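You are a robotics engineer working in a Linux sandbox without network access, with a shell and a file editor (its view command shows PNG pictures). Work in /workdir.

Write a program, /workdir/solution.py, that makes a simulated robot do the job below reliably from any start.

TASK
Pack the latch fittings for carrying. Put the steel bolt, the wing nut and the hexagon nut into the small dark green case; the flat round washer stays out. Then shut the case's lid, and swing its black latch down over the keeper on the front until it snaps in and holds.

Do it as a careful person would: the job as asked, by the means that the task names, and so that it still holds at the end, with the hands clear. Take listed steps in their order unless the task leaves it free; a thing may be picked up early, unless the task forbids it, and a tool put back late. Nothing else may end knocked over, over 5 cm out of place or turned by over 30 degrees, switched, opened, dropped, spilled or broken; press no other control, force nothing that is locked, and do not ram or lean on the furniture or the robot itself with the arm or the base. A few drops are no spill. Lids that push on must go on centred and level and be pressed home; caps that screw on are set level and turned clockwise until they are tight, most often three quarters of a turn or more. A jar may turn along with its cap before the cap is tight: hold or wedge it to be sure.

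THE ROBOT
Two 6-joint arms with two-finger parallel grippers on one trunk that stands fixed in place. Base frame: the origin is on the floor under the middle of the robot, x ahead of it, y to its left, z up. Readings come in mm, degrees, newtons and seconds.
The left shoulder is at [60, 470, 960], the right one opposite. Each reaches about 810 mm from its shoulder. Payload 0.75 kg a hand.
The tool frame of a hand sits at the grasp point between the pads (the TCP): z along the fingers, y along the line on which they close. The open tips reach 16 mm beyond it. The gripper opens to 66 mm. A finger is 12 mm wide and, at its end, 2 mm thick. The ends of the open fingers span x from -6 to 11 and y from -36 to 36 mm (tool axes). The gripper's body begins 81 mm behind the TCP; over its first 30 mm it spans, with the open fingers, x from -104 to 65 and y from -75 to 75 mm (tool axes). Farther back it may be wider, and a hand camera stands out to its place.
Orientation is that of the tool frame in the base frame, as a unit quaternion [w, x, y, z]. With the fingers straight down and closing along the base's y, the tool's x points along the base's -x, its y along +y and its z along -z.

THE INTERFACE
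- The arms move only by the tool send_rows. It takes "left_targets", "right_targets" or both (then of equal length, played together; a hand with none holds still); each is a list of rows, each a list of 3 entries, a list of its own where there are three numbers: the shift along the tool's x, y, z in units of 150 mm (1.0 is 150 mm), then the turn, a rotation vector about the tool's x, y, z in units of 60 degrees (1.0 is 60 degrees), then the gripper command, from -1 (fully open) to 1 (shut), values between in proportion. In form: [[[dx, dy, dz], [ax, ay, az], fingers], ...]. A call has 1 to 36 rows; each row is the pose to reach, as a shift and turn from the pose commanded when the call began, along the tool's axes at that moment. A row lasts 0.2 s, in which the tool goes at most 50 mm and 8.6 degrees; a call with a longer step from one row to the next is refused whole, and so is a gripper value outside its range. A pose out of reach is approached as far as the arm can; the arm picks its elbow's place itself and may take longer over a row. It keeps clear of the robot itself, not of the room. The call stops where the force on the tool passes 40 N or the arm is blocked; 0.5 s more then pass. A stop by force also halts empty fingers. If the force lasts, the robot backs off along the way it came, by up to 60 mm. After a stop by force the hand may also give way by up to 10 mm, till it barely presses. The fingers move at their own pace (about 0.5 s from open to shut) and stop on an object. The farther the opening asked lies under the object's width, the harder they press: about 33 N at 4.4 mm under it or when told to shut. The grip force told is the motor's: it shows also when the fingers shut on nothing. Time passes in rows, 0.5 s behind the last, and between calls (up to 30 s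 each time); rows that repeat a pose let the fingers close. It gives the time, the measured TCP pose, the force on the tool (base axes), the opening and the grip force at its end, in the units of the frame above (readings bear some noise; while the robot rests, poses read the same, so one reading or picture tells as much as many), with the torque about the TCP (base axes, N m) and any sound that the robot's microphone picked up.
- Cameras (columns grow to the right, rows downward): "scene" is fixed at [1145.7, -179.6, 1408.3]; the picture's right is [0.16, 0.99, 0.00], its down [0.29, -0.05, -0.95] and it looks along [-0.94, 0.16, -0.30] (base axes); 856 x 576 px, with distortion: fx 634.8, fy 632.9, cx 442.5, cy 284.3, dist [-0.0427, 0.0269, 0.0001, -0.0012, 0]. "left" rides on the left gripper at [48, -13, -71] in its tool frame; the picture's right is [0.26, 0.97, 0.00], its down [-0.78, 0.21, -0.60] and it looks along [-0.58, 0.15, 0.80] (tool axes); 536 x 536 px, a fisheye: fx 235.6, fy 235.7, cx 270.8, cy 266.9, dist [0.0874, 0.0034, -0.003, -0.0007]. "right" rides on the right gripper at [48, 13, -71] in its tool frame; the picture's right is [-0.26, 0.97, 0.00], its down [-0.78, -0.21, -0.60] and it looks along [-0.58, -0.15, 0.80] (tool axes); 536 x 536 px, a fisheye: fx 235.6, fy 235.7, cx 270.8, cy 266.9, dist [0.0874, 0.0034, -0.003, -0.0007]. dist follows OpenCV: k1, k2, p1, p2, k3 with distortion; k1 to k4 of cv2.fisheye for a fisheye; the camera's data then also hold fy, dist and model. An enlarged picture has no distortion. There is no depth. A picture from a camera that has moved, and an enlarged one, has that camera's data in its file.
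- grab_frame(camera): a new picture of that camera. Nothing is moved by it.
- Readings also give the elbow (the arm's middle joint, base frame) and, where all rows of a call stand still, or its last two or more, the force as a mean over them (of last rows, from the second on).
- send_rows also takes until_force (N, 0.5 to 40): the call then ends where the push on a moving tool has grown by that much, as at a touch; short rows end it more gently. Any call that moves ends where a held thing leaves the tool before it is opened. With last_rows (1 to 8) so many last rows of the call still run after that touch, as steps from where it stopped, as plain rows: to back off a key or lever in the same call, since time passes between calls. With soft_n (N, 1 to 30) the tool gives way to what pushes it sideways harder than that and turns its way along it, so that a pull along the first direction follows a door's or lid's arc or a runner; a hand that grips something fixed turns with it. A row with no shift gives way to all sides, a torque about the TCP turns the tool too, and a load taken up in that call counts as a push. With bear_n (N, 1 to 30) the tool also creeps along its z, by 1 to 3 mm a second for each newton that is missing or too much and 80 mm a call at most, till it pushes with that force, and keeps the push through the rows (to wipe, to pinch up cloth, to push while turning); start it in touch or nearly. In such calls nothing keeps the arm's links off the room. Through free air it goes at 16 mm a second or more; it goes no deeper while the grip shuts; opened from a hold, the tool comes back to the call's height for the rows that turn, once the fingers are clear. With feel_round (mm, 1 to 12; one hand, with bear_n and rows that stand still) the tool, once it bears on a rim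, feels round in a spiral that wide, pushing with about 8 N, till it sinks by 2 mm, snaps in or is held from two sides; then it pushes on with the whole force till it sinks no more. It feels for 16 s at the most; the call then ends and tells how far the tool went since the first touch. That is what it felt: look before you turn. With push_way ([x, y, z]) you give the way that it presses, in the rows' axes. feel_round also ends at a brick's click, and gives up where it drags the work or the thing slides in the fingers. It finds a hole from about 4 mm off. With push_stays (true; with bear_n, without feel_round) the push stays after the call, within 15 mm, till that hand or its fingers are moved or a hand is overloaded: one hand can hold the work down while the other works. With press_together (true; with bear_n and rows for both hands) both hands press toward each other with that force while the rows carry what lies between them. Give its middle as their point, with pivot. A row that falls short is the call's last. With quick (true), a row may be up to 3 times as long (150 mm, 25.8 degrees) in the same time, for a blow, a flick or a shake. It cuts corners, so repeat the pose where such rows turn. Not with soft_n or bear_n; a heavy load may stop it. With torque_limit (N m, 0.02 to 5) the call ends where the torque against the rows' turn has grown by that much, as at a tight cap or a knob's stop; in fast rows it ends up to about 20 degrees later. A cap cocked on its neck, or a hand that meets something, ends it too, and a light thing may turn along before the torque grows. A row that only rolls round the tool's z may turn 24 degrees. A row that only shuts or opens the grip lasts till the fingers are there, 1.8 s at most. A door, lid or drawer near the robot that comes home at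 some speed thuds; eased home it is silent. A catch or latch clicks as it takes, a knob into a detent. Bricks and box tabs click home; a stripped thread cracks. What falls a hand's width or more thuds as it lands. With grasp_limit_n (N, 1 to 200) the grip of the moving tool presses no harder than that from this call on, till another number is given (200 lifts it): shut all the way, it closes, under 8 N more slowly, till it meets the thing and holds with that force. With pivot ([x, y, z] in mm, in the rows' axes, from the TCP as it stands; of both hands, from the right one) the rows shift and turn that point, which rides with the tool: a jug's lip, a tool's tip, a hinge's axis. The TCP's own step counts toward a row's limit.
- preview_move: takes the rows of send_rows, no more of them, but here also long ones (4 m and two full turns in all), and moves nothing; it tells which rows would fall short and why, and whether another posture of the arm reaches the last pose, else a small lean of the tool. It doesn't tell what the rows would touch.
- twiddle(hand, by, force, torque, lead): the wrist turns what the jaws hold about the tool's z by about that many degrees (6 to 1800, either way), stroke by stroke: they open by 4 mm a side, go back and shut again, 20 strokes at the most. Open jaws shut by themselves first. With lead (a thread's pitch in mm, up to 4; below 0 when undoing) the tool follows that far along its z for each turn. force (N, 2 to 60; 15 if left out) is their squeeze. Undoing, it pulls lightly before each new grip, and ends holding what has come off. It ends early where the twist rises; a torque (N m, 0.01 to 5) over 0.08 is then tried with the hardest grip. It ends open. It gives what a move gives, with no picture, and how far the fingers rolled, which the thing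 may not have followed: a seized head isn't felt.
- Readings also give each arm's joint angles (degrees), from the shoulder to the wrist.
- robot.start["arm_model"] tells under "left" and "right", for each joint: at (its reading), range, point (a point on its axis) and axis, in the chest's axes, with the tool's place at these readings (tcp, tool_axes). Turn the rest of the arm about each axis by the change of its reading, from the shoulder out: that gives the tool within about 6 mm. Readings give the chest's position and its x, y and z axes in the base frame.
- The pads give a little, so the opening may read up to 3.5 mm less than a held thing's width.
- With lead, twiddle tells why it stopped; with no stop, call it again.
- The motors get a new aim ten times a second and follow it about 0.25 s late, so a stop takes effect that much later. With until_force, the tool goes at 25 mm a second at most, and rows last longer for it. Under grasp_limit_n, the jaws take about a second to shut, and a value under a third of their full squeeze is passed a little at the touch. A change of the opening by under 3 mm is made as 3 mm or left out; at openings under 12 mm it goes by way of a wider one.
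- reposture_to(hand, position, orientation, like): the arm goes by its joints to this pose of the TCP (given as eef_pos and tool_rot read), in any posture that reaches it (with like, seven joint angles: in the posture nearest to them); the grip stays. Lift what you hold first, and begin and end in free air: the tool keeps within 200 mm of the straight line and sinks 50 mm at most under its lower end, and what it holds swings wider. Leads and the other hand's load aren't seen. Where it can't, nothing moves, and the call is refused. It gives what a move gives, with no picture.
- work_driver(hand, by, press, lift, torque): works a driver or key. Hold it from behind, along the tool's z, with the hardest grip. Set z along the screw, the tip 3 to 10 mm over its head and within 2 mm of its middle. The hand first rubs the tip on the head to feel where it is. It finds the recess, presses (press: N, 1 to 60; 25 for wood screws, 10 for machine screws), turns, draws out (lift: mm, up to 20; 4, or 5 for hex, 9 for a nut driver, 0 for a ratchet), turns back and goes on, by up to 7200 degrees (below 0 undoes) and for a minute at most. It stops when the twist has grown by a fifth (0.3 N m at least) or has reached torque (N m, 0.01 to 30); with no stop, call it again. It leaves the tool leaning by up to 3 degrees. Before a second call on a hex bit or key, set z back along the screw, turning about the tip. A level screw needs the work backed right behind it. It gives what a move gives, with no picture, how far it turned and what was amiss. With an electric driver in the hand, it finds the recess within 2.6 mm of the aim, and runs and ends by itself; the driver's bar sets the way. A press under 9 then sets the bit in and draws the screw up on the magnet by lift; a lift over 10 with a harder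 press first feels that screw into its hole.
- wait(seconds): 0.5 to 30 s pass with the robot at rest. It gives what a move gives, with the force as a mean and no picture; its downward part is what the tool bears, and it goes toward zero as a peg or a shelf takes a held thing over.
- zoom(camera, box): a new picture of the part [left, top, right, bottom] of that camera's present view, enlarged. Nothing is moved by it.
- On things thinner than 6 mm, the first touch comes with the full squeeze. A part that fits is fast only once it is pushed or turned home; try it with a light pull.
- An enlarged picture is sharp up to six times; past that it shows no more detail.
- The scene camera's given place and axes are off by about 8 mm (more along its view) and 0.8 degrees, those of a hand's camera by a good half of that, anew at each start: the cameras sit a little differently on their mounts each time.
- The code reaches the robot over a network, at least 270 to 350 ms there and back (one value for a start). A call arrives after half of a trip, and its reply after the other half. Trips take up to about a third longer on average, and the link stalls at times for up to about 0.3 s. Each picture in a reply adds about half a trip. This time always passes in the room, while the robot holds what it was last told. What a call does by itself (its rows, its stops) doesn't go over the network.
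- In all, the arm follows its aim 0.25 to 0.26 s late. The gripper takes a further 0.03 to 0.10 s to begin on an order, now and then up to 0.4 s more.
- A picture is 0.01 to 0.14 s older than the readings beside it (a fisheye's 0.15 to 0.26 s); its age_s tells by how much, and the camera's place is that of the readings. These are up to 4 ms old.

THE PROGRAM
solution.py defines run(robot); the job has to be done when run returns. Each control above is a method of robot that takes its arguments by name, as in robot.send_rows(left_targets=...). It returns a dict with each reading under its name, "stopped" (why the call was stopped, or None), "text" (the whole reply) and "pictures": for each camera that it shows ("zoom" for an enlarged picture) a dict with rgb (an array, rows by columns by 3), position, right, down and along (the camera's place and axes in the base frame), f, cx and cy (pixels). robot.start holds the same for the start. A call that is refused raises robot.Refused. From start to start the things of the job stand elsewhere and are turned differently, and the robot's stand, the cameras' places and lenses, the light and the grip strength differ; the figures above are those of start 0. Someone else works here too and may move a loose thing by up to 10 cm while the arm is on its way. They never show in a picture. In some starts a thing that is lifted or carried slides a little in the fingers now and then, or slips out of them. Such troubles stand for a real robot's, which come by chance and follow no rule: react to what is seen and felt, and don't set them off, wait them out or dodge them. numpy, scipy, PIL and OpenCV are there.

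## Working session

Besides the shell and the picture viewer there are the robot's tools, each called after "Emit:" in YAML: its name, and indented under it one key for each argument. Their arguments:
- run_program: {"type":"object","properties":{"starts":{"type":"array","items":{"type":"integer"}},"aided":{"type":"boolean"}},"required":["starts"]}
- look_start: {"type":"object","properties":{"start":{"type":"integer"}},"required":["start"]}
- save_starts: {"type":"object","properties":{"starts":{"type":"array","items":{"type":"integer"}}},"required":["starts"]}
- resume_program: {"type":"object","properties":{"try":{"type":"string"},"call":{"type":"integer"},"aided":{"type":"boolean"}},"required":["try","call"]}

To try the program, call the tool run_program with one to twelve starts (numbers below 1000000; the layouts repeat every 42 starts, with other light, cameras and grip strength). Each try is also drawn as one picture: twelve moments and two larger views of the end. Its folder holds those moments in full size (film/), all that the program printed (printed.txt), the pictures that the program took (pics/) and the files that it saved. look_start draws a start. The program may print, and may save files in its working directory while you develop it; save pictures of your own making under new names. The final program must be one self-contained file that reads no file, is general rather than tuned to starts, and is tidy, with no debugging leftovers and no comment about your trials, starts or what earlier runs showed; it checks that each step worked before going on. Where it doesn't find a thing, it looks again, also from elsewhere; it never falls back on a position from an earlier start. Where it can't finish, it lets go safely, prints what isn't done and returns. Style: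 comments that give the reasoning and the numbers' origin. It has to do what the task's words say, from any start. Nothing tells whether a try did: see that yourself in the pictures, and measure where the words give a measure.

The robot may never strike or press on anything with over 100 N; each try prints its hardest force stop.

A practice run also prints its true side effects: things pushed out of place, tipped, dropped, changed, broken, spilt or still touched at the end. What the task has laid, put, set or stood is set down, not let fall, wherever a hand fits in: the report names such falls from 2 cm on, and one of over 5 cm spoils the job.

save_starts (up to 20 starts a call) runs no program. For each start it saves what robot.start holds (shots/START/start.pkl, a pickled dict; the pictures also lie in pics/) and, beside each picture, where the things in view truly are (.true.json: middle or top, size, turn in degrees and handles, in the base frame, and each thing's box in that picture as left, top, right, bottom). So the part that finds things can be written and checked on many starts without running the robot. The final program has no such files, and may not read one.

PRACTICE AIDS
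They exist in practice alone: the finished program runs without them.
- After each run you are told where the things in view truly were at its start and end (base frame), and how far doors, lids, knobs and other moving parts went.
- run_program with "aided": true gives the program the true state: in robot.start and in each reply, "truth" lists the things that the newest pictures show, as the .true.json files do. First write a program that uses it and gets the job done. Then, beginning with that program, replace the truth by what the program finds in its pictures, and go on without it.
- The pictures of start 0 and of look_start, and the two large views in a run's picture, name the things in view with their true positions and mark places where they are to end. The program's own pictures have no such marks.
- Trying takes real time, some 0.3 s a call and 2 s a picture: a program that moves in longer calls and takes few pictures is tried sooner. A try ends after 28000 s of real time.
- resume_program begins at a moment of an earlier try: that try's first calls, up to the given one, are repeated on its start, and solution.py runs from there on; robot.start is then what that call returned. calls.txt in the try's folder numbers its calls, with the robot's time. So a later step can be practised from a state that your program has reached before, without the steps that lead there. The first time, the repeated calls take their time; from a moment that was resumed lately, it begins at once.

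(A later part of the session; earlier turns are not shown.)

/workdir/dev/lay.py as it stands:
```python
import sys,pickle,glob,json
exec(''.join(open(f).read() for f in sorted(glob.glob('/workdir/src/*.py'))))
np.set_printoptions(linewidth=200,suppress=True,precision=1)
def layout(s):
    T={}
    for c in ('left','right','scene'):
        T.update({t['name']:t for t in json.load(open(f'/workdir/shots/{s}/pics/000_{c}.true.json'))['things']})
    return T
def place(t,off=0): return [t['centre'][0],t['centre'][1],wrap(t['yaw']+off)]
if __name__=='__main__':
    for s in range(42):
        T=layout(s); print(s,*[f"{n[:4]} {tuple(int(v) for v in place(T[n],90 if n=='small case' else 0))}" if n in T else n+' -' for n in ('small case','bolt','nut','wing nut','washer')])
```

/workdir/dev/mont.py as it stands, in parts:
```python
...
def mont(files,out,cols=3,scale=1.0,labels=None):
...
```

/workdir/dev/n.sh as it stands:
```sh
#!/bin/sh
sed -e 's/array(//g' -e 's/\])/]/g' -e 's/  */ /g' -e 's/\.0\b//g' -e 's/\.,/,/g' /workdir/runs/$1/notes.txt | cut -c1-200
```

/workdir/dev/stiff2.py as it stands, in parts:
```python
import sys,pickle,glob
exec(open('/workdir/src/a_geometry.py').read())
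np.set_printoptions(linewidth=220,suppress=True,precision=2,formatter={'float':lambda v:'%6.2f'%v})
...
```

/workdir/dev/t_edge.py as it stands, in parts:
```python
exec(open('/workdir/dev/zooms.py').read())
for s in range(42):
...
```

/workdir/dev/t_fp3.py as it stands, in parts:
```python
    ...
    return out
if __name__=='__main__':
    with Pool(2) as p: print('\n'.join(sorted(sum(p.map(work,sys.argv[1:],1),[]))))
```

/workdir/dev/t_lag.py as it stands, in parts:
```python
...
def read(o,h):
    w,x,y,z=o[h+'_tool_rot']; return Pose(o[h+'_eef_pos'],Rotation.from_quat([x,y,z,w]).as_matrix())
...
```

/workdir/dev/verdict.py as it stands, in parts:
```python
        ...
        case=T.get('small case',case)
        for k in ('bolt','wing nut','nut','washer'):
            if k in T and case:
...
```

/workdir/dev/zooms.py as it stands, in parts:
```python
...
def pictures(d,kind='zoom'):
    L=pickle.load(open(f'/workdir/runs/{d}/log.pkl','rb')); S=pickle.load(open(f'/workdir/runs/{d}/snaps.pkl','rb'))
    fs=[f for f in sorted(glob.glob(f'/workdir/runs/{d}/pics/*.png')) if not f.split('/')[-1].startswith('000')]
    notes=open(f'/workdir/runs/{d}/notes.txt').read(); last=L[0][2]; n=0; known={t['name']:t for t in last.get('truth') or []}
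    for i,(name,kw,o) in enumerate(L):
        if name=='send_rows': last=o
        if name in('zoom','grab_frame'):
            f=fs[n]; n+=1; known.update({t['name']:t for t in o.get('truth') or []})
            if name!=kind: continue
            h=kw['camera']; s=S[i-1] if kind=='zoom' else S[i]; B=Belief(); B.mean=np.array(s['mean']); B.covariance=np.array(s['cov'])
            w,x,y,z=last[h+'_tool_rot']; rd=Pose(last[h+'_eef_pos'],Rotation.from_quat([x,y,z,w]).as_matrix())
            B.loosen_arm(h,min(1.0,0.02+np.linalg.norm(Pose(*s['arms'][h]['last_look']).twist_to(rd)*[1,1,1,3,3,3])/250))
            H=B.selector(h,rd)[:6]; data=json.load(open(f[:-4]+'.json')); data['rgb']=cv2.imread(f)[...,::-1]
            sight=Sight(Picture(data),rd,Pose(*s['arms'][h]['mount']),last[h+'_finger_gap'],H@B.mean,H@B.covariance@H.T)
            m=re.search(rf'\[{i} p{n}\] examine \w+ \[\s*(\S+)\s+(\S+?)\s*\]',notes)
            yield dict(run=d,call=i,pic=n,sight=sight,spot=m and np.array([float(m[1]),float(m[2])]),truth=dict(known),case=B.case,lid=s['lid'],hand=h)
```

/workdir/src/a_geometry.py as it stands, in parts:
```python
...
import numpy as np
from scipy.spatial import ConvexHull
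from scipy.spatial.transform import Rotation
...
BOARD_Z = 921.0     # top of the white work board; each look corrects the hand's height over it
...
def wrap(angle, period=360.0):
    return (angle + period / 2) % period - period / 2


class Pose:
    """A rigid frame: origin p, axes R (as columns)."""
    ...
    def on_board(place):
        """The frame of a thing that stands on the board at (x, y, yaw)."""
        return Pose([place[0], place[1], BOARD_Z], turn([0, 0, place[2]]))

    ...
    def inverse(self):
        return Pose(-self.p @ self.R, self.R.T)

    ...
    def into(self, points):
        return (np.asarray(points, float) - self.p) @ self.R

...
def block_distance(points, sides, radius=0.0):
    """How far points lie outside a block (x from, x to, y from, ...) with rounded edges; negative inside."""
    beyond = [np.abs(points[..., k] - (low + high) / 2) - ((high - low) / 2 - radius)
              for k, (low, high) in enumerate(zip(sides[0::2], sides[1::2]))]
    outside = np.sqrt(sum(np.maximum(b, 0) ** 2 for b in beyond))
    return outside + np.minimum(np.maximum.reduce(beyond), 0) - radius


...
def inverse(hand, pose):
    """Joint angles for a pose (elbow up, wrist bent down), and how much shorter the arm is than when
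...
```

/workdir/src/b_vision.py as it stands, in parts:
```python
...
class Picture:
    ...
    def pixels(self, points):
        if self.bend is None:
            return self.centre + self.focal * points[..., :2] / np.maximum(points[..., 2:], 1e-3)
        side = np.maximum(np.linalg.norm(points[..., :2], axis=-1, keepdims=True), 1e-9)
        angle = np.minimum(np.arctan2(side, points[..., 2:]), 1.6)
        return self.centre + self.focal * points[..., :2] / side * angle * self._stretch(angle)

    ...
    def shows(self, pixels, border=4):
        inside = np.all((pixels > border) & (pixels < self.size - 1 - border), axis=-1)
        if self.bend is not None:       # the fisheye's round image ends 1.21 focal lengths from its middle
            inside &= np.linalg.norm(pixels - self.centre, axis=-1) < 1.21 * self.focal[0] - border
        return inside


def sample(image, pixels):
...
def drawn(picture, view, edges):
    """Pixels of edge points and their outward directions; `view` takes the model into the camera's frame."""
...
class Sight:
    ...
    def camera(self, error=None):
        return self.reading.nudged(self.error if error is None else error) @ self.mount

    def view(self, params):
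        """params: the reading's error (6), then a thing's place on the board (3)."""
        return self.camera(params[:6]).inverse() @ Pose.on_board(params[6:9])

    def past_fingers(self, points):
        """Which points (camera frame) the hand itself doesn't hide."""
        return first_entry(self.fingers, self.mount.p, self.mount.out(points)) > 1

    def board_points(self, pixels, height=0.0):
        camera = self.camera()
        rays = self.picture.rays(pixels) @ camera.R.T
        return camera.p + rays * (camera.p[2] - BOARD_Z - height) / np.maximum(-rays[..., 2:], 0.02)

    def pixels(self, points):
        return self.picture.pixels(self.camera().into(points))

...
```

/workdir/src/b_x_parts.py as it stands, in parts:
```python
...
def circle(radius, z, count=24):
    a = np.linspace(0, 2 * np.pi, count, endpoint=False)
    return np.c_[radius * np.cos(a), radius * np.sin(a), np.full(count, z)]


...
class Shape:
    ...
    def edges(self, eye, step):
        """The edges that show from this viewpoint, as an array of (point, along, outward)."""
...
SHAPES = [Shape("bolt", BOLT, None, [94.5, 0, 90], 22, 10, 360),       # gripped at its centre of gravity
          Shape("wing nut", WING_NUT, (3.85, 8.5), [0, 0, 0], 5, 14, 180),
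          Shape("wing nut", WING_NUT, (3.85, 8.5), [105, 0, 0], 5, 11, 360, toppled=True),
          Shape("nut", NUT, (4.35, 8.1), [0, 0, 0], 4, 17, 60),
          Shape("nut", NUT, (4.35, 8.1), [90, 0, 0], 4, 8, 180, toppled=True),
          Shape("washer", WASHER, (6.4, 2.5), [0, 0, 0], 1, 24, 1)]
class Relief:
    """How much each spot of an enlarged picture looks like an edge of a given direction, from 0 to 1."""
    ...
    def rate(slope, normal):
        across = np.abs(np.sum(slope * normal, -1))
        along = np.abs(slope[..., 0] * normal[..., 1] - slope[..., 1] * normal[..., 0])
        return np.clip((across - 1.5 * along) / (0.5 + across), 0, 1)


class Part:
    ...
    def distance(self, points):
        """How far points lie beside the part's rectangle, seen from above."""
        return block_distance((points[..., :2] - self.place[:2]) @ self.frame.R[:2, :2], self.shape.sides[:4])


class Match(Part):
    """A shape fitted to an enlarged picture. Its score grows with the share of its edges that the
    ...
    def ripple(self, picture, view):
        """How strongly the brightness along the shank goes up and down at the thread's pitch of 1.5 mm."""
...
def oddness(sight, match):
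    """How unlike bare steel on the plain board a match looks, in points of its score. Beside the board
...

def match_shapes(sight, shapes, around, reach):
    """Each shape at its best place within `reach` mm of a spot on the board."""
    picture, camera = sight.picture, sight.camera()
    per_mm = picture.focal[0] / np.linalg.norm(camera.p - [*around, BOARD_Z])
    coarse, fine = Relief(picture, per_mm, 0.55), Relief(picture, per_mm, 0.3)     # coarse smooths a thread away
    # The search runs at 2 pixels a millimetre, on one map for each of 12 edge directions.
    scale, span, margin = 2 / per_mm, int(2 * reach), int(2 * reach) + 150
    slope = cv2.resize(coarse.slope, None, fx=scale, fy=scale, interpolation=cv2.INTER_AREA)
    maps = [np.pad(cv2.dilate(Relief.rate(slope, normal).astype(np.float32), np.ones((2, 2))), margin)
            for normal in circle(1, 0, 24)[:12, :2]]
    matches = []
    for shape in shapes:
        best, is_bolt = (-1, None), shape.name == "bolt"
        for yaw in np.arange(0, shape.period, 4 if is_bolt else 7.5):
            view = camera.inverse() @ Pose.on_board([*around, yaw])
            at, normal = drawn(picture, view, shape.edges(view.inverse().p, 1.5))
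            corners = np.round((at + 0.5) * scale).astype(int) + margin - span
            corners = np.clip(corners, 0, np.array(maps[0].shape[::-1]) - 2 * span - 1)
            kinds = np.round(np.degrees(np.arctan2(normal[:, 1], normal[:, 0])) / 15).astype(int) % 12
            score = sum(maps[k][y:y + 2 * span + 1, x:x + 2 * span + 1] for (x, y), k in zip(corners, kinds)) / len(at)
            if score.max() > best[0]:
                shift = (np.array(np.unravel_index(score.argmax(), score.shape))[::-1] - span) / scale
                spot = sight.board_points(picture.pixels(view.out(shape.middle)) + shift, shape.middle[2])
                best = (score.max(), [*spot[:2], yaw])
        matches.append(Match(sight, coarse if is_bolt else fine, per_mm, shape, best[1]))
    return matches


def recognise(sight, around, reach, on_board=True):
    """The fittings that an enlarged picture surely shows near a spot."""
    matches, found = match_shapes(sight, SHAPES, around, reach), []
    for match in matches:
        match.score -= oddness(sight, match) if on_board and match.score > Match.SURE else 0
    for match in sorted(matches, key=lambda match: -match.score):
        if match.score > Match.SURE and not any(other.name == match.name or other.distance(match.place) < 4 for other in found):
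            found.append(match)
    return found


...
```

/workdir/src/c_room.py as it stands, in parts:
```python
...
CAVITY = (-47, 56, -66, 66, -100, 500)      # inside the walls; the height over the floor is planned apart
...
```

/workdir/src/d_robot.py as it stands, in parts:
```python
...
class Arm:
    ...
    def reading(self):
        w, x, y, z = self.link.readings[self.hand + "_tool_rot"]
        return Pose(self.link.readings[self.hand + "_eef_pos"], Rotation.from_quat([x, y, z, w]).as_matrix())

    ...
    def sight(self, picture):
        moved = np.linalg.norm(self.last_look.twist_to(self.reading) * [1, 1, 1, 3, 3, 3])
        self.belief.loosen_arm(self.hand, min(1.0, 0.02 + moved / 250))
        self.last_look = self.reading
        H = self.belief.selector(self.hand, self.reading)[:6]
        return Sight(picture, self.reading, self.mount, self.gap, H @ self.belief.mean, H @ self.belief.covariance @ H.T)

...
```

View /workdir/runs/032_start35/film.png

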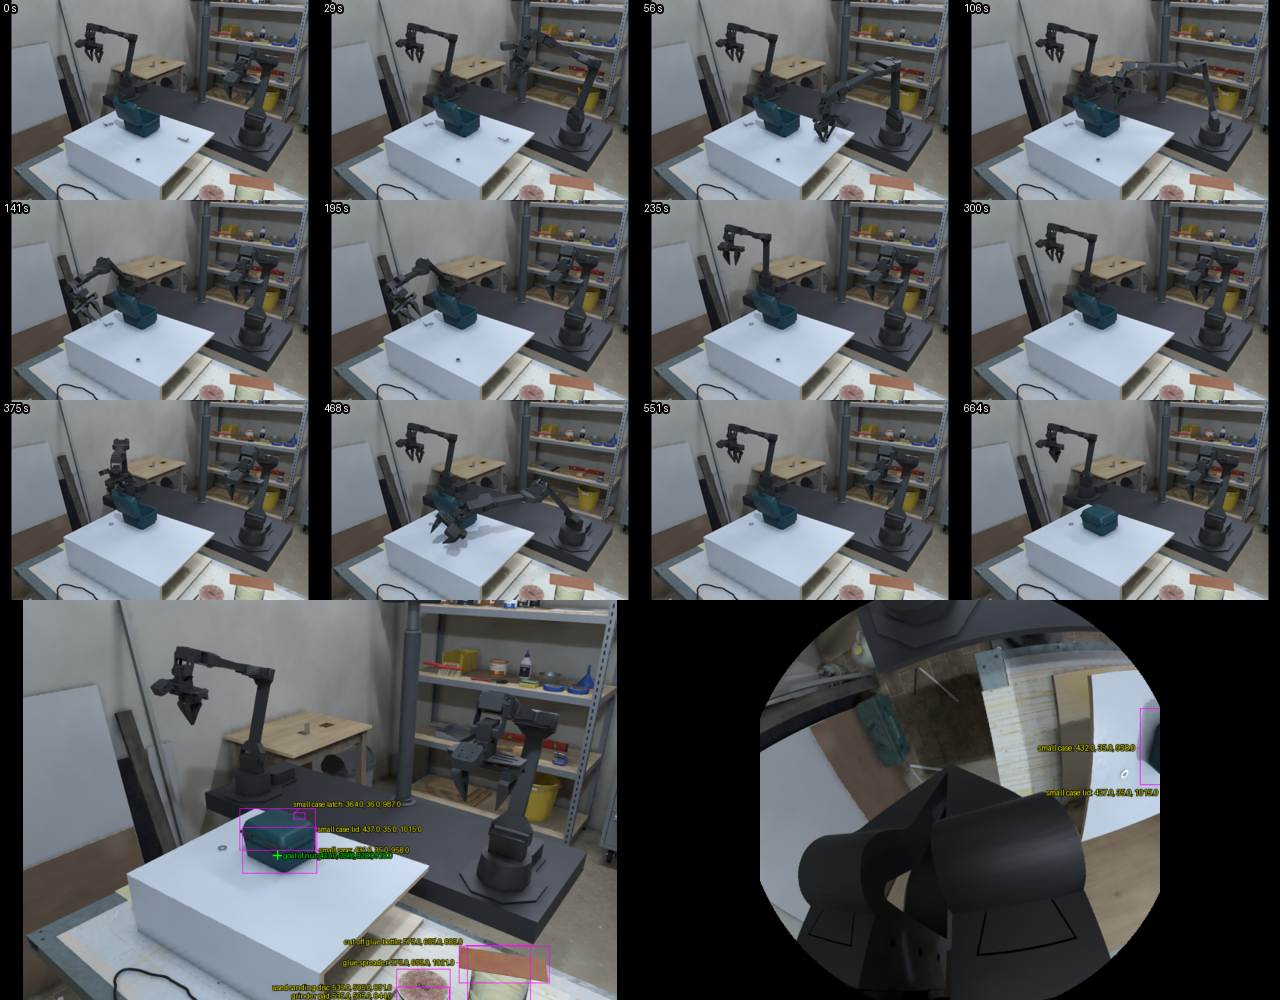

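```bash
cd /workdir && cat dev/mont.py; cat > dev/t_miss.py <<'EOF'
exec(open('/workdir/dev/zooms.py').read())
from multiprocessing import Pool
def work(d):
    out=[]
    for Z in pictures(d):
        if Z['spot'] is None: continue
        near=[t for n,t in Z['truth'].items() if n in ('bolt','nut','wing nut','washer') and np.linalg.norm(np.subtract(t['centre'][:2],Z['spot']))<24 and t['centre'][2]<935 and block_distance(Z['case'].into(t['centre']),CAVITY)>0]
        line=[l for l in open(f'/workdir/runs/{d}/notes.txt') if l.startswith(f"[{Z['call']} p{Z['pic']}] examine")][0]
        got={m[0]:(m[1]=='True',float(m[2]),np.array([float(m[3]),float(m[4])])) for m in re.findall(r"\('([a-z ]+)', (\w+), ([\d.]+), array\(\[\s*(\S+?)\s*,\s*(\S+?)\s*,",line)}
        bad=[f"MISS {t['name']}" for t in near if t['name'] not in got]+[f"FALSE {n} {g[:2]}" for n,g in got.items() if n not in Z['truth'] or np.linalg.norm(g[2]-Z['truth'][n]['centre'][:2])>32 or g[0]!=(Z['truth'][n]['tilt']>45 and Z['truth'][n]['tilt']<135)]+[f"WEAK {n} {g[1]}" for n,g in got.items() if g[1]<3.9]
        if bad:
            ms=match_shapes(Z['sight'],SHAPES,Z['spot'],28)
            dist=np.linalg.norm(Z['sight'].camera().p-[*Z['spot'],921])
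            txt=f"{d} p{Z['pic']} d{dist:.0f} {bad} "+' '.join(f"{m.name}{'T'*m.shape.toppled} {m.score:.1f}-{oddness(Z['sight'],m):.1f}" for m in ms if m.score>2.5)
            out.append((txt,Z['sight'].picture.rgb.astype(np.uint8),f"{d[4:]} p{Z['pic']} {bad[0]}"))
    return out
if __name__=='__main__':
    with Pool(2) as p: R=sum(p.map(work,[g.split('/')[-1] for a in sys.argv[1:] for g in sorted(glob.glob(f'/workdir/runs/{a}_*'))],1),[])
    for i,r in enumerate(R): print(i,r[0])
    ims=[cv2.putText(cv2.resize(r[1],(250,250),interpolation=cv2.INTER_AREA),f'{i} '+r[2],(2,14),0,0.42,(255,0,0),1) for i,r in enumerate(R[:36])]
    ims+=[np.zeros((250,250,3),np.uint8)]*(-len(ims)%6)
    cv2.imwrite('/workdir/dev/miss.png',np.vstack([np.hstack(ims[i:i+6]) for i in range(0,len(ims),6)])[...,::-1])
EOF
time python dev/t_miss.py 032
```

```text
import sys,cv2,numpy as np
def mont(files,out,cols=3,scale=1.0,labels=None):
    ims=[]
    for i,f in enumerate(files):
        im=cv2.imread(f) if isinstance(f,str) else f
        im=cv2.resize(im,None,fx=scale,fy=scale,interpolation=cv2.INTER_AREA if scale<1 else cv2.INTER_CUBIC)
        if labels: cv2.putText(im,str(labels[i]),(5,20),0,0.6,(0,0,255),2)
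        ims.append(im)
    h=max(i.shape[0] for i in ims);w=max(i.shape[1] for i in ims)
    rows=(len(ims)+cols-1)//cols
    M=np.zeros((rows*h,cols*w,3),np.uint8)
    for i,im in enumerate(ims):
        M[i//cols*h:i//cols*h+im.shape[0],i%cols*w:i%cols*w+im.shape[1]]=im
    cv2.imwrite(out,M)
0 032_start13 p6 d397 ['WEAK washer 3.7'] washer 3.7-0.0
1 032_start13 p14 d438 ['WEAK nut 3.5'] nut 3.5-0.0
2 032_start21 p13 d474 ['MISS bolt'] bolt 2.9-0.0
3 032_start21 p21 d465 ['WEAK bolt 3.7'] bolt 3.7-0.0
4 032_start26 p3 d648 ['WEAK nut 3.3'] nut 3.3-0.0
5 032_start34 p15 d156 ['MISS bolt'] bolt 4.0-0.0
6 032_start34 p21 d151 ['WEAK wing nut 3.2'] wing nut 4.6-0.0
7 032_start34 p23 d156 ['WEAK nut 3.6'] nut 3.6-0.0
8 032_start34 p39 d562 ['FALSE nut (True, 3.3)', 'WEAK nut 3.3'] nutT 4.4-1.1
9 032_start34 p42 d151 ['FALSE bolt (False, 3.6)', 'WEAK bolt 3.6'] bolt 6.1-2.4 nutT 4.4-7.8
10 032_start35 p19 d148 ['MISS wing nut'] wing nut 3.1-0.0
11 032_start35 p119 d533 ['FALSE wing nut (False, 3.4)', 'WEAK wing nut 3.4'] bolt 3.7-5.7 wing nut 3.9-0.5
12 032_start38 p15 d362 ['MISS bolt'] nutT 2.7-0.7
13 032_start38 p22 d362 ['MISS bolt'] nutT 2.6-0.8
14 032_start38 p29 d611 ['MISS bolt'] 
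15 032_start38 p40 d256 ['MISS bolt'] 
16 032_start40 p6 d589 ['FALSE nut (True, 3.4)', 'WEAK nut 3.4'] nutT 4.4-1.0
17 032_start40 p21 d142 ['MISS wing nut'] wing nut 3.2-0.0
18 032_start40 p23 d141 ['WEAK wing nut 3.7'] wing nut 3.7-0.0
19 032_start41 p6 d617 ['MISS nut'] nut 3.2-0.0
20 032_start41 p9 d645 ['MISS bolt'] nut 2.7-0.0
21 032_start41 p16 d340 ['MISS bolt'] bolt 3.1-0.0
22 032_start8 p5 d582 ['WEAK nut 3.5'] nut 3.5-0.0
real	0m10.394s
user	0m17.945s
sys	0m0.987s
```

View /workdir/dev/miss.png

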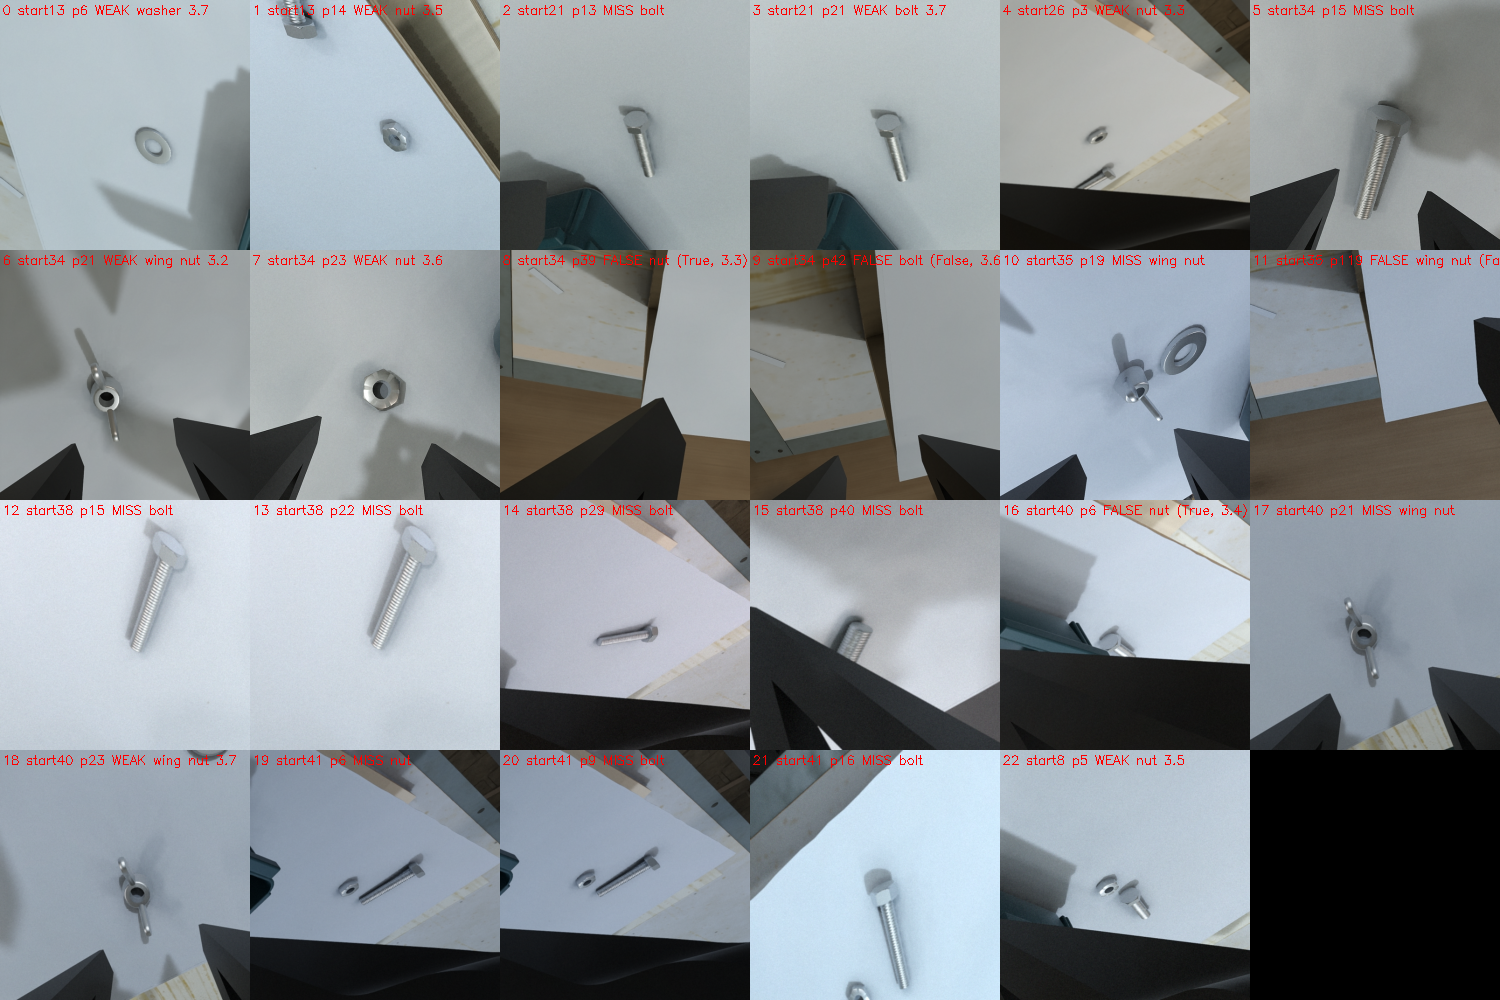

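```bash
cd /workdir && for s in 38 34; do echo == $s; sh dev/n.sh 032_start$s | grep -v "case \(left\|right\) 0 \|\] \[\]$\|squeeze" | cut -c1-150 | head -70; done
```

```text
== 38
[2 p1] case right 100 [(105, 257, 295)] (1, [ 3.8, -3.5, 0.8, -1.5, -1.8, 0.8, 76.1, 68.8, -13.7])
[5 p3] examine right [ 334.5 -182. ] [('wing nut', False, 5.6, [ 330.8, -184.7, 6.1])]
[7 p5] examine right [ 519. -120.5] [('washer', False, 6.8, [ 513, -118, -2.])]
[13 p10] mount right [-0.9 0.5 1.7 0.1 -0.3 -0.3] 181 182
[17 p12] examine left [447. 314.5] [('nut', False, 4.2, [446.3, 314.7, 4.5])]
[25 p19] mount left [ 0.3 -3.4 7. 0.1 -0.3 -0.2] 174 182
[59 p45] case right 25 [(105, 56, 77)] (1, [ 0.4, -0.2, 0.9, -0.1, -0.7, -0.1, 3.2, 0.1, -0. ])
[67 p51] case left 25 [(105, 66, 85)] (12, [-1.3, 1.1, -9.1, 0.4, 0.2, 0.1, 2.2, 3.7, -0.4])
[68 p52] examine left [304.5 260.5] [('bolt', False, 5.1, [319.2, 233.3, 304.6])]
[68 p52] grasp bolt left 0.6 [-55.2 0.1 -0. ] 56 34
[71 p53] examine left [319.2 233.3] [('bolt', False, 4, [321.4, 229.6, 303.1])]
[73 p53] touch 5 [-1.1 -0.7 -1.3] 1.3
[74 p53] gripped bolt 0
[76 p53] grasp bolt left 0.6 [-57.1 -0. 0. ] 57 34
[78 p54] TRUE bolt [326, 214, 930] -> [418, 232, 930] -30 0
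[87 p62] examine left [400.5 250. ] [('bolt', False, 6.2, [411.7, 246. , 331. ])]
[87 p62] grasp bolt left 0.7 [-29. 0.1 -0.1] 62 18
[89 p63] examine left [411.7 246. ] [('bolt', False, 5.7, [412.4, 246.2, 331.6])]
[92 p63] touch 5 [-0.5 0.9 -4. ] 4
[93 p63] gripped bolt 8.4
[94 p63] placing 0.9 [28.6 6.1 10.8 99. ] [ 9.6 18. -179.3]
[97 p64] TRUE bolt [418, 232, 930] -> [489, 96, 1025] 170 15
[101 p64] down [-0.2 0.8 -2.5] 8.4
[102 p64] packed bolt
[103 p64] grasp wing nut left 5.4 [-30.2 -44.3 -14.9] 21 11
[106 p65] TRUE bolt [489, 96, 1025] -> [499, 94, 933] 168 60
[109 p65] wall 3.2 [-135. -96.8 0.7] [-0.5 0.2 0.6]
[113 p66] TRUE bolt [499, 94, 933] -> [367, 1, 933] 168 60
[113 p66] TRUE small case [492, 83, 958] -> [360, -10, 958] -99 0
[113 p66] slid [-131.8 -93.7 0.2]
[113 p66] grasp wing nut right 0.1 [-175.1 3.4 0.2] 39 23
[117 p67] examine right [ 330.8 -184.7] [('wing nut', False, 4.7, [ 326. , -178.5, 7. ])]
[119 p67] touch 5 [ 0.7 -2.9 -1.7] 1.7
[120 p67] gripped wing nut 11.6
[121 p67] placing 0.5 [37.8 6.6 9.8 6.2] [ 12.3 -11.8 5.7]
[123 p68] TRUE wing nut [324, -182, 931] -> [364, -22, 1023] -3 8
[127 p68] down [ 2.3 -1. -0.7] 11.6
[128 p68] packed wing nut
[129 p68] grasp nut left 0.3 [-55.2 -0. 0. ] 62 34
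[133 p69] TRUE wing nut [364, -22, 1023] -> [374, -27, 935] -15 0
[133 p69] examine left [446.3 314.7] [('nut', False, 4, [442.2, 311.5, 7.7])]
[136 p69] touch 5 [-0.4 1.2 -2.1] 2.1
[137 p69] gripped nut 15.2
[138 p69] placing 2 [37. 6.4 14.6 -5.6] [ -1.3 -0.9 -124.2]
[141 p70] TRUE nut [443, 307, 925] -> [360, -5, 1018] -13 8
[145 p70] down [0.7 0.2 1.1] 15.2
[146 p70] packed nut
[150 p71] TRUE bolt [367, 1, 933] -> [368, 8, 933] 169 60
[150 p71] TRUE wing nut [374, -27, 935] -> [372, -29, 935] 3 0
[150 p71] TRUE nut [360, -5, 1018] -> [363, -13, 929] -12 0
[151 p72] inside [('nut', False, 5.4, [ 2.1, -1.9])]
[172 p83] wall 3.2 [122.7 87.2 -0.2] [ 0. 1.1 -1.3]
[176 p84] TRUE bolt [368, 8, 933] -> [482, 91, 933] 164 60
[176 p84] TRUE small case [360, -10, 958] -> [477, 76, 958] -103 0
[176 p84] TRUE wing nut [372, -29, 935] -> [484, 51, 935] -2 0
[176 p84] TRUE nut [363, -13, 929] -> [476, 68, 929] -17 0
[176 p84] slid [-14.6 -6.5 -3.5]
[176 p84] sweep left 0.6 38 14 [ 15.1 7. -17.2 34.8]
[186 p86] REPLY None ['heard: thud']
[188 p87] latch right [(1, 27, 6), (0, 47, 12)]
[208 p90] REPLY None ['heard: click']
[209 p90] released ([-67, 27, 45.], [-0, 0, -2.]) ([55, 2, 80.], [-21, -14, 3.]) [489, 86, 958] -108 t0 lid -0 latch 0.3
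== 34
[2 p1] case right 100 [(105, 351, 378)] (2, [-3.4, 4.9, 10.2, 3.4, -0.1, -0.8, 4.8, 6.9, -8. ])
[5 p3] examine right [ 451.5 -186.5] [('wing nut', False, 5.4, [ 449.2, -187.6, 31.3])]
[6 p4] examine right [ 546. -150.5] [('washer', False, 6.7, [ 549.2, -152.2, 1.5])]
[13 p10] mount right [ 2.8 -6. 0.3 -0.1 -0.4 0.2] 180 182
[17 p12] examine left [549. 107.5] [('nut', False, 4.9, [544.3, 112.6, 1.5])]
[18 p13] examine left [541.5 206.5] [('bolt', False, 6.3, [530.9, 226.4, 102.1])]
[20 p14] mount left [ 8.1 -1.4 0.2 0. -0.1 -0.2] 177 182
[20 p14] grasp bolt left 3 [102.1 0. 0.1] 40 34
[26 p19] examine left [528. 217.] [('bolt', False, 4.6, [524.8, 231.6, 100.4])]
[29 p19] touch 5 [ 1. -0. -7.3] 7.3
[30 p19] gripped bolt 8.4
[31 p19] placing 3.4 [34.6 4.4 20.6 99. ] [ 2.4 13.9 1.8]
[33 p20] TRUE bolt [528, 230, 930] -> [451, 13, 1028] -5 38
[35 p20] down [-0.4 -0.2 -0.5] 8.5
[36 p20] packed bolt
[37 p20] grasp wing nut right 3.5 [31.2 -0. 0. ] 55 20
[40 p21] TRUE bolt [451, 13, 1028] -> [474, 19, 931] -9 119
[40 p21] examine right [ 449.2 -187.6] [('wing nut', False, 3.2, [ 453.4, -194.6, 37.5])]
[42 p21] touch 5 [-0.5 -0.2 -5. ] 5
[43 p21] gripped wing nut 11.7
[44 p21] placing 5 [33.9 2.4 20.3 13.2] [ 12.6 -25.1 87.4]
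[46 p22] TRUE wing nut [452, -195, 931] -> [453, -32, 1025] 80 18
[50 p22] down [-0.3 -0.3 -0.3] 11.7
[51 p22] packed wing nut
[52 p22] grasp nut left 3.4 [115.2 28.1 0.1] 37 14
[55 p23] TRUE wing nut [453, -32, 1025] -> [494, -33, 930] 75 114
[55 p23] examine left [544.3 112.6] [('nut', False, 3.6, [541.7, 111.6, 2.2])]
[57 p23] touch 5 [ 1.9 -1.3 -2.8] 3.3
[58 p23] gripped nut 15.5
[59 p23] placing 4.2 [22.2 5.1 21.5 -1.3] [30.4 -8.8 47. ]
[63 p24] TRUE nut [544, 111, 925] -> [468, -8, 1014] 159 1
[67 p24] down [1.3 1.1 2. ] 15.2
[68 p24] packed nut
[72 p25] TRUE nut [468, -8, 1014] -> [484, -13, 929] 169 0
[73 p26] inside [('bolt', False, 6.2, [11.8, 21.5]), ('nut', False, 5.5, [32.4, -7.2])]
[89 p39] examine right [ 697.5 -251. ] [('nut', True, 3.3, [ 671.6, -251.5, 7.8])]
[91 p41] grasp nut right 4 [ 8.3 -31.3 2.7] 39 23
[93 p42] examine right [ 671.6 -251.5] [('bolt', False, 3.6, [ 699.4, -263.9, 276.6])]
[95 p44] sweep left 0.6 37 14 [ 15.1 7.1 -17.2 34.7]
[103 p46] REPLY None ['heard: thud']
[105 p47] latch right [(0.1, 42, 6), (0, 67, 12)]
[122 p50] REPLY None ['heard: click']
[123 p50] released ([-71, 14, 47.], [ 0, -1, -5.]) ([58, 7, 77.], [5, 1, 4.]) [460, 3, 958] -99 t0 lid -0 latch -0
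```

```bash
cd /workdir && cat > dev/t_show.py <<'EOF'
exec(open('/workdir/dev/zooms.py').read())
def draw(Z,m,col,im):
    v=Z['sight'].view(m.fit.params); e=m.shape.edges(v.inverse().p,0.5)
    for x,y in Z['sight'].picture.pixels(v.out(e[:,0])): cv2.circle(im,(int(round(x)),int(round(y))),1,col,-1)
ims=[]
for a in sys.argv[1:]:
    d,p,k=a.split(':'); Z=[z for z in pictures(d) if z['pic']==int(p)][0]
    m=match_shapes(Z['sight'],[SHAPES[int(k)]],Z['spot'],28)[0]; im=Z['sight'].picture.rgb.astype(np.uint8).copy()
    draw(Z,m,(255,0,0),im); t=Z['truth'][m.name]
    print(a,im.shape,round(m.score,1),m.place,t['centre'],t['yaw'],t['tilt'],Z['spot'],m.fit.params[:6]-Z['sight'].error, m.name=='bolt' and round(m.ripple(Z['sight'].picture,Z['sight'].view(m.fit.params)),3))
    c=Z['sight'].pixels(m.frame.out(m.shape.middle)).astype(int); h=int(42*Z['sight'].picture.focal[0]/np.linalg.norm(Z['sight'].camera().p-m.frame.p))
    im=np.pad(im,((h,h),(h,h),(0,0)))[c[1]:c[1]+2*h,c[0]:c[0]+2*h]
    ims.append(cv2.resize(im,(480,480),interpolation=cv2.INTER_CUBIC)[...,::-1].copy())
mont(ims,'/workdir/dev/show.png',3)
EOF
python dev/t_show.py 032_start38:15:0 032_start21:13:0 032_start41:16:0 032_start34:15:0 032_start35:19:1 032_start40:21:1 032_start34:21:1 032_start34:23:3 032_start38:29:0
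```

```text
032_start38:15:0 (536, 536, 3) 2.0 [332.8 214.  128.5] [326.0, 214.0, 930.0] -55.0 0 [342. 199.] [-0.8  0.5  1.6  0.1  0.3  0.1] 0.1
032_start21:13:0 (536, 536, 3) 2.9 [456.3  59.5 339.6] [466.0, 53.0, 930.0] -27.0 0 [451.5  53.5] [ 0.  -0.  -0.2 -0.  -0.  -0. ] 0.024
032_start41:16:0 (536, 536, 3) 3.1 [302.6 243.9 352.5] [312.0, 235.0, 930.0] -8.0 0 [292.5 242.5] [ 0.  -0.  -0.1 -0.  -0.  -0. ] 0.043
032_start34:15:0 (536, 536, 3) 4.0 [527.  232.9 105.3] [528.0, 230.0, 930.0] 102.0 0 [530.9 226.4] [ 1.  -0.5 -2.1  0.  -0.1 -0. ] 0.107
032_start35:19:1 (536, 536, 3) 3.1 [ 523.8 -121.7   98.5] [529.0, -116.0, 931.0] -77.0 0 [ 528.5 -118.8] [-0.4  0.2  0.5 -0.1  0.2 -0. ] False
032_start40:21:1 (536, 536, 3) 3.2 [ 489.7 -214.3   79.9] [495.0, -203.0, 931.0] -98.0 0 [ 498.6 -216.6] [-1.5 -0.7  3.2 -0.1  0.2 -0.1] False
032_start34:21:1 (536, 536, 3) 4.6 [ 453.5 -194.2   31.2] [452.0, -195.0, 931.0] 31.0 0 [ 449.2 -187.6] [ 0.2  0.3 -0.7  0.  -0.1 -0. ] False
032_start34:23:3 (536, 536, 3) 3.6 [541.8 111.7   2.1] [544.0, 111.0, 925.0] 122.0 0 [544.3 112.6] [ 0.2 -0.1  0.6  0.1  0.   0. ] False
032_start38:29:0 (536, 536, 3) 2.5 [328.1 214.3 119.9] [326.0, 214.0, 930.0] -55.0 0 [340.5 203.5] [ 0.1  0.1  0.4 -0.   0.   0. ] 0.015
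```

View /workdir/dev/show.png

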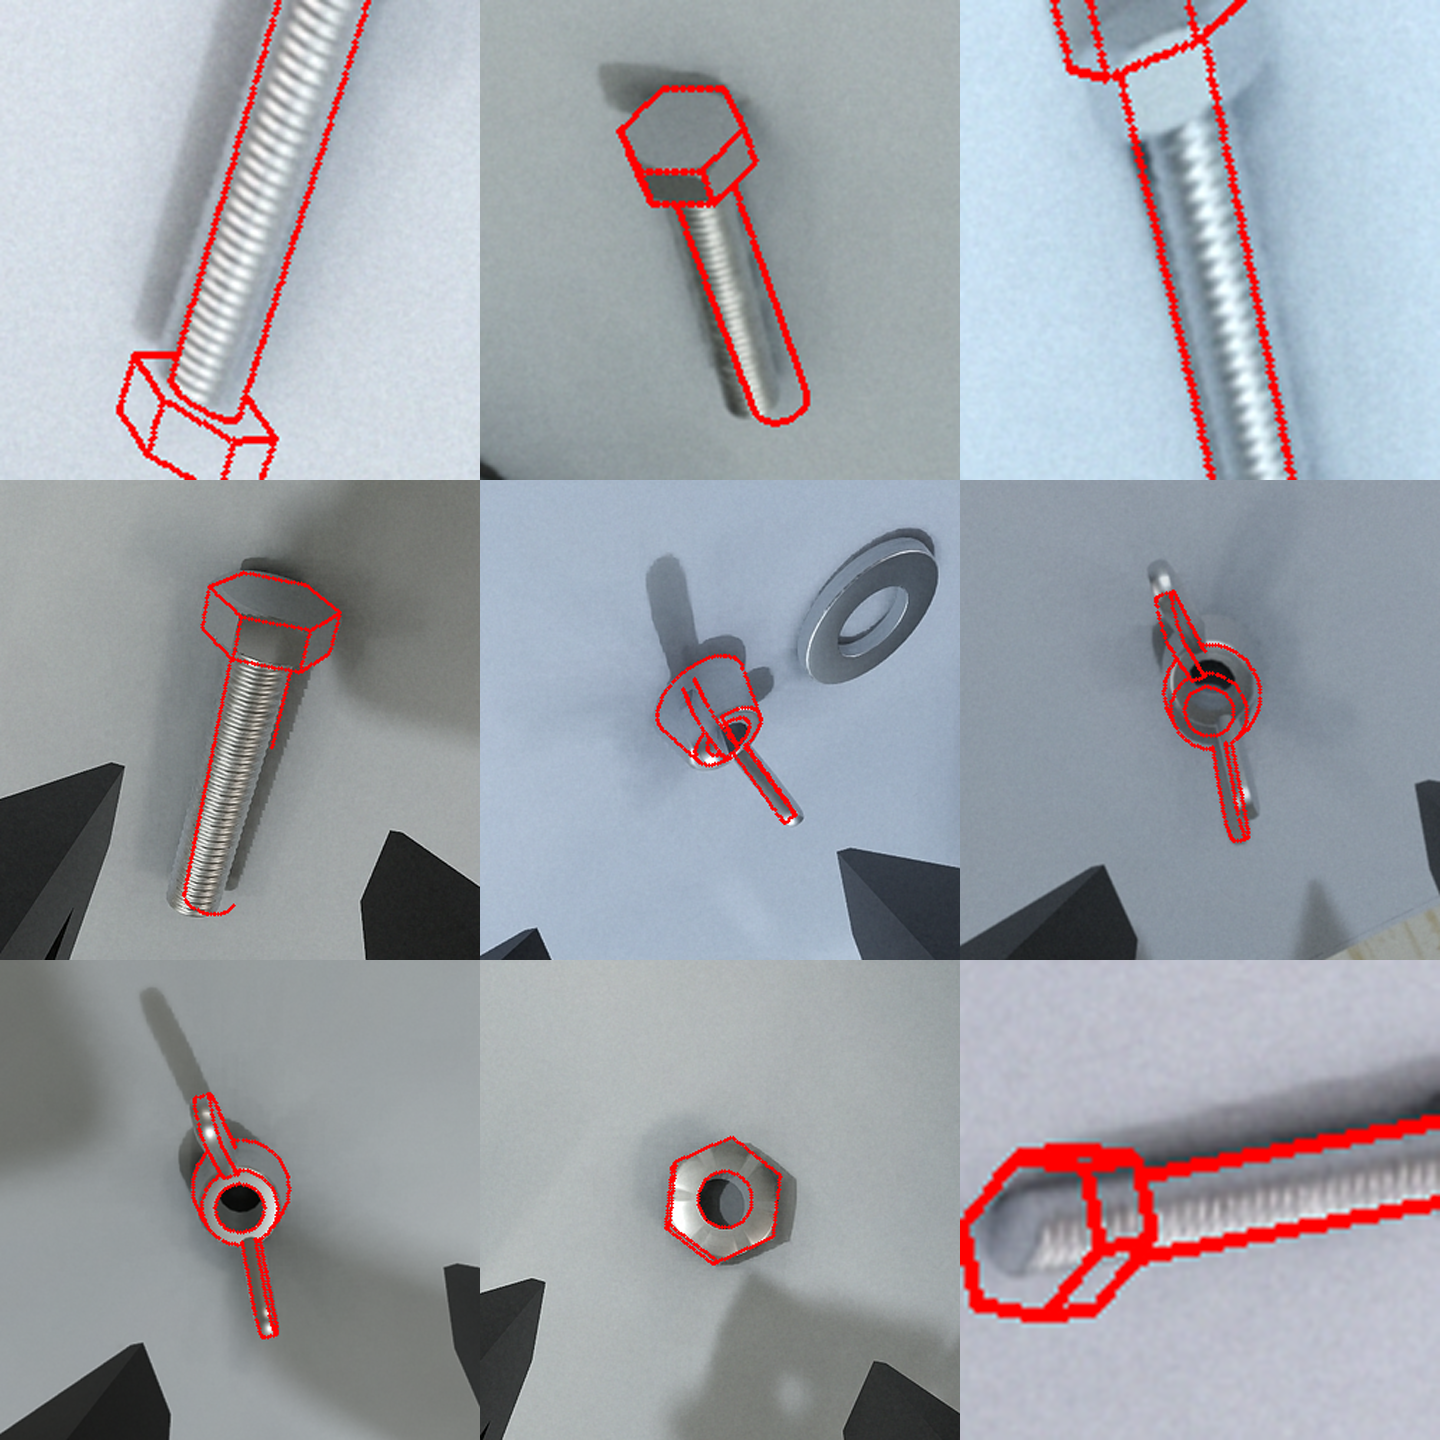

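```bash
cd /workdir && python - <<'EOF'
p='src/b_x_parts.py'; s=open(p).read()
a=s.index('def match_shapes('); b=s.index('def recognise(')
s=s[:a]+'''def likely_places(sight, shape, slope, scale, around, reach):
    """The places within `reach` mm of a spot where a shape's edges lie best on the slopes, which are
    those of the picture shrunk by `scale` to 2 pixels a millimetre."""
    span, margin = int(2 * reach), int(2 * reach) + 150
    maps = [np.pad(cv2.dilate(Relief.rate(slope, normal).astype(np.float32), np.ones((2, 2))), margin)
            for normal in circle(1, 0, 24)[:12, :2]]        # one map for each of 12 edge directions
    yaws, scores = np.arange(0, shape.period, 4 if shape.name == "bolt" else 7.5), []
    for yaw in yaws:
        view = sight.camera().inverse() @ Pose.on_board([*around, yaw])
        at, normal = drawn(sight.picture, view, shape.edges(view.inverse().p, 1.5))
        corners = np.round((at + 0.5) * scale).astype(int) + margin - span
        corners = np.clip(corners, 0, np.array(maps[0].shape[::-1]) - 2 * span - 1)
        kinds = np.round(np.degrees(np.arctan2(normal[:, 1], normal[:, 0])) / 15).astype(int) % 12
        scores.append(sum(maps[k][y:y + 2 * span + 1, x:x + 2 * span + 1] for (x, y), k in zip(corners, kinds)) / len(at))
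    scores, middle = np.array(scores), sight.pixels([*around, BOARD_Z + shape.middle[2]])
    peaks = np.argwhere(scores == maximum_filter(scores, 3, mode="wrap"))
    return [[*sight.board_points(middle + (np.array([x, y]) - span) / scale, shape.middle[2])[:2], yaws[i]]
            for i, y, x in peaks[np.argsort(-scores[tuple(peaks.T)])[:5]]]


def match_shapes(sight, shapes, around, reach):
    """Each shape at its best place within `reach` mm of a spot on the board."""
    per_mm = sight.picture.focal[0] / np.linalg.norm(sight.camera().p - [*around, BOARD_Z])
    coarse, fine = (Relief(sight.picture, per_mm, blur) for blur in (0.55, 0.3))       # coarse smooths a thread away
    slope = cv2.resize(coarse.slope, None, fx=2 / per_mm, fy=2 / per_mm, interpolation=cv2.INTER_AREA)
    matches = []
    for shape in shapes:
        relief, farther = (coarse, 18) if shape.name == "bolt" else (fine, 0)       # a bolt may be noticed by its tip
        matches.append(max((Match(sight, relief, per_mm, shape, start)
                            for start in likely_places(sight, shape, slope, 2 / per_mm, around, reach + farther)),
                           key=lambda match: match.score))
    return matches


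'''+s[b:]
open(p,'w').write(s)
p='src/a_geometry.py'; s=open(p).read()
s=s.replace('from scipy.spatial import ConvexHull','from scipy.ndimage import maximum_filter\nfrom scipy.spatial import ConvexHull')
open(p,'w').write(s)
EOF
cat > dev/t_bench.py <<'EOF'
import os; os.environ['OMP_NUM_THREADS']='1'; os.environ['OPENBLAS_NUM_THREADS']='1'
exec(open('/workdir/dev/zooms.py').read())
import time
from multiprocessing import Pool
cv2.setNumThreads(1)
def extras(Z,m):
    s=Z['sight']; per_mm=s.picture.focal[0]/np.linalg.norm(s.camera().p-[*Z['spot'],BOARD_Z]); rel=Relief(s.picture,per_mm,0.55 if m.name=='bolt' else 0.3)
    v=s.view(m.fit.params); e=m.shape.edges(v.inverse().p,1.0); e=e[s.past_fingers(v.out(e[:,0]))]
    at,n=drawn(s.picture,v,e); r=rel.rate(sample(rel.slope,at),n)*s.picture.shows(at)
    main=np.linalg.eigh((n*r[:,None]).T@n)[1][:,1]; ac=np.abs(n@main)<0.8
    return float(r[ac].mean()) if ac.any() else 0., int(ac.sum()), float(r.mean())
def work(d):
    out=[]; seen=set()
    for Z in pictures(d):
        if Z['spot'] is None: continue
        key=(tuple((Z['spot']/6).round()),tuple((Z['sight'].reading.p/15).round()))
        if key in seen: continue
        seen.add(key); t0=time.time(); ms=match_shapes(Z['sight'],SHAPES,Z['spot'],28); dt=time.time()-t0
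        for m in ms:
            t=Z['truth'].get(m.name); here=bool(t) and np.linalg.norm(np.subtract(t['centre'][:2],Z['spot']))<24 and t['centre'][2]<935 and block_distance(Z['case'].into(t['centre']),CAVITY)>0 and m.shape.toppled==(45<t['tilt']<135 and m.name!='bolt')
            true=bool(t) and np.linalg.norm(m.place[:2]-t['centre'][:2])<32 and m.shape.toppled==(45<t['tilt']<135 and m.name!='bolt') and (m.name!='bolt' or abs(wrap(m.place[2]-t['yaw']))<15)
            if m.score>2.2 or here:
                better=any(o.score>m.score and (o.name==m.name or o.distance(m.place)<4) for o in ms)
                out.append(dict(run=d,pic=Z['pic'],k=SHAPES.index(m.shape),name=m.name+'T'*m.shape.toppled,here=here,true=true,score=m.score,odd=oddness(Z['sight'],m),x=extras(Z,m) if m.score>0 else (0,0,0),dist=np.linalg.norm(Z['sight'].camera().p-[*Z['spot'],921]),better=better,dt=dt))
    return out
if __name__=='__main__':
    with Pool(2) as p: R=sum(p.map(work,[g.split('/')[-1] for a in sys.argv[1:] for g in sorted(glob.glob(f'/workdir/runs/{a}_*'))],1),[])
    pickle.dump(R,open('/workdir/dev/bench.pkl','wb'))
    f=lambda r:f"{r['run']}:{r['pic']}:{r['k']} {r['name']} d{r['dist']:.0f} {r['score']:.1f}-{r['odd']:.1f} across {r['x'][0]:.2f} n{r['x'][1]} all {r['x'][2]:.2f}"
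    print('time',np.mean([r['dt'] for r in R]),'here',sum(r['here'] for r in R))
    for r in sorted(R,key=lambda r:r['score']-r['odd']):
        if r['here'] and (not r['true'] or r['score']-r['odd']<3.9): print('T' if r['true'] else 'WRONG',f(r))
    for r in sorted(R,key=lambda r:r['odd']-r['score']):
        if not r['true'] and not r['better'] and r['score']-r['odd']>2.5: print('F',f(r))
    T=[r for r in R if r['true'] and r['score']-r['odd']>3.2]
    for n in set(r['name'] for r in T): print(n,'across pct',np.percentile([r['x'][0] for r in T if r['name']==n],[0,5,50]).round(2).tolist())
EOF
time python dev/t_bench.py 031 032
```

```text
Still running in the background as job /tmp/bash_jobs.1000/a415506396bb (pid 8041).
```

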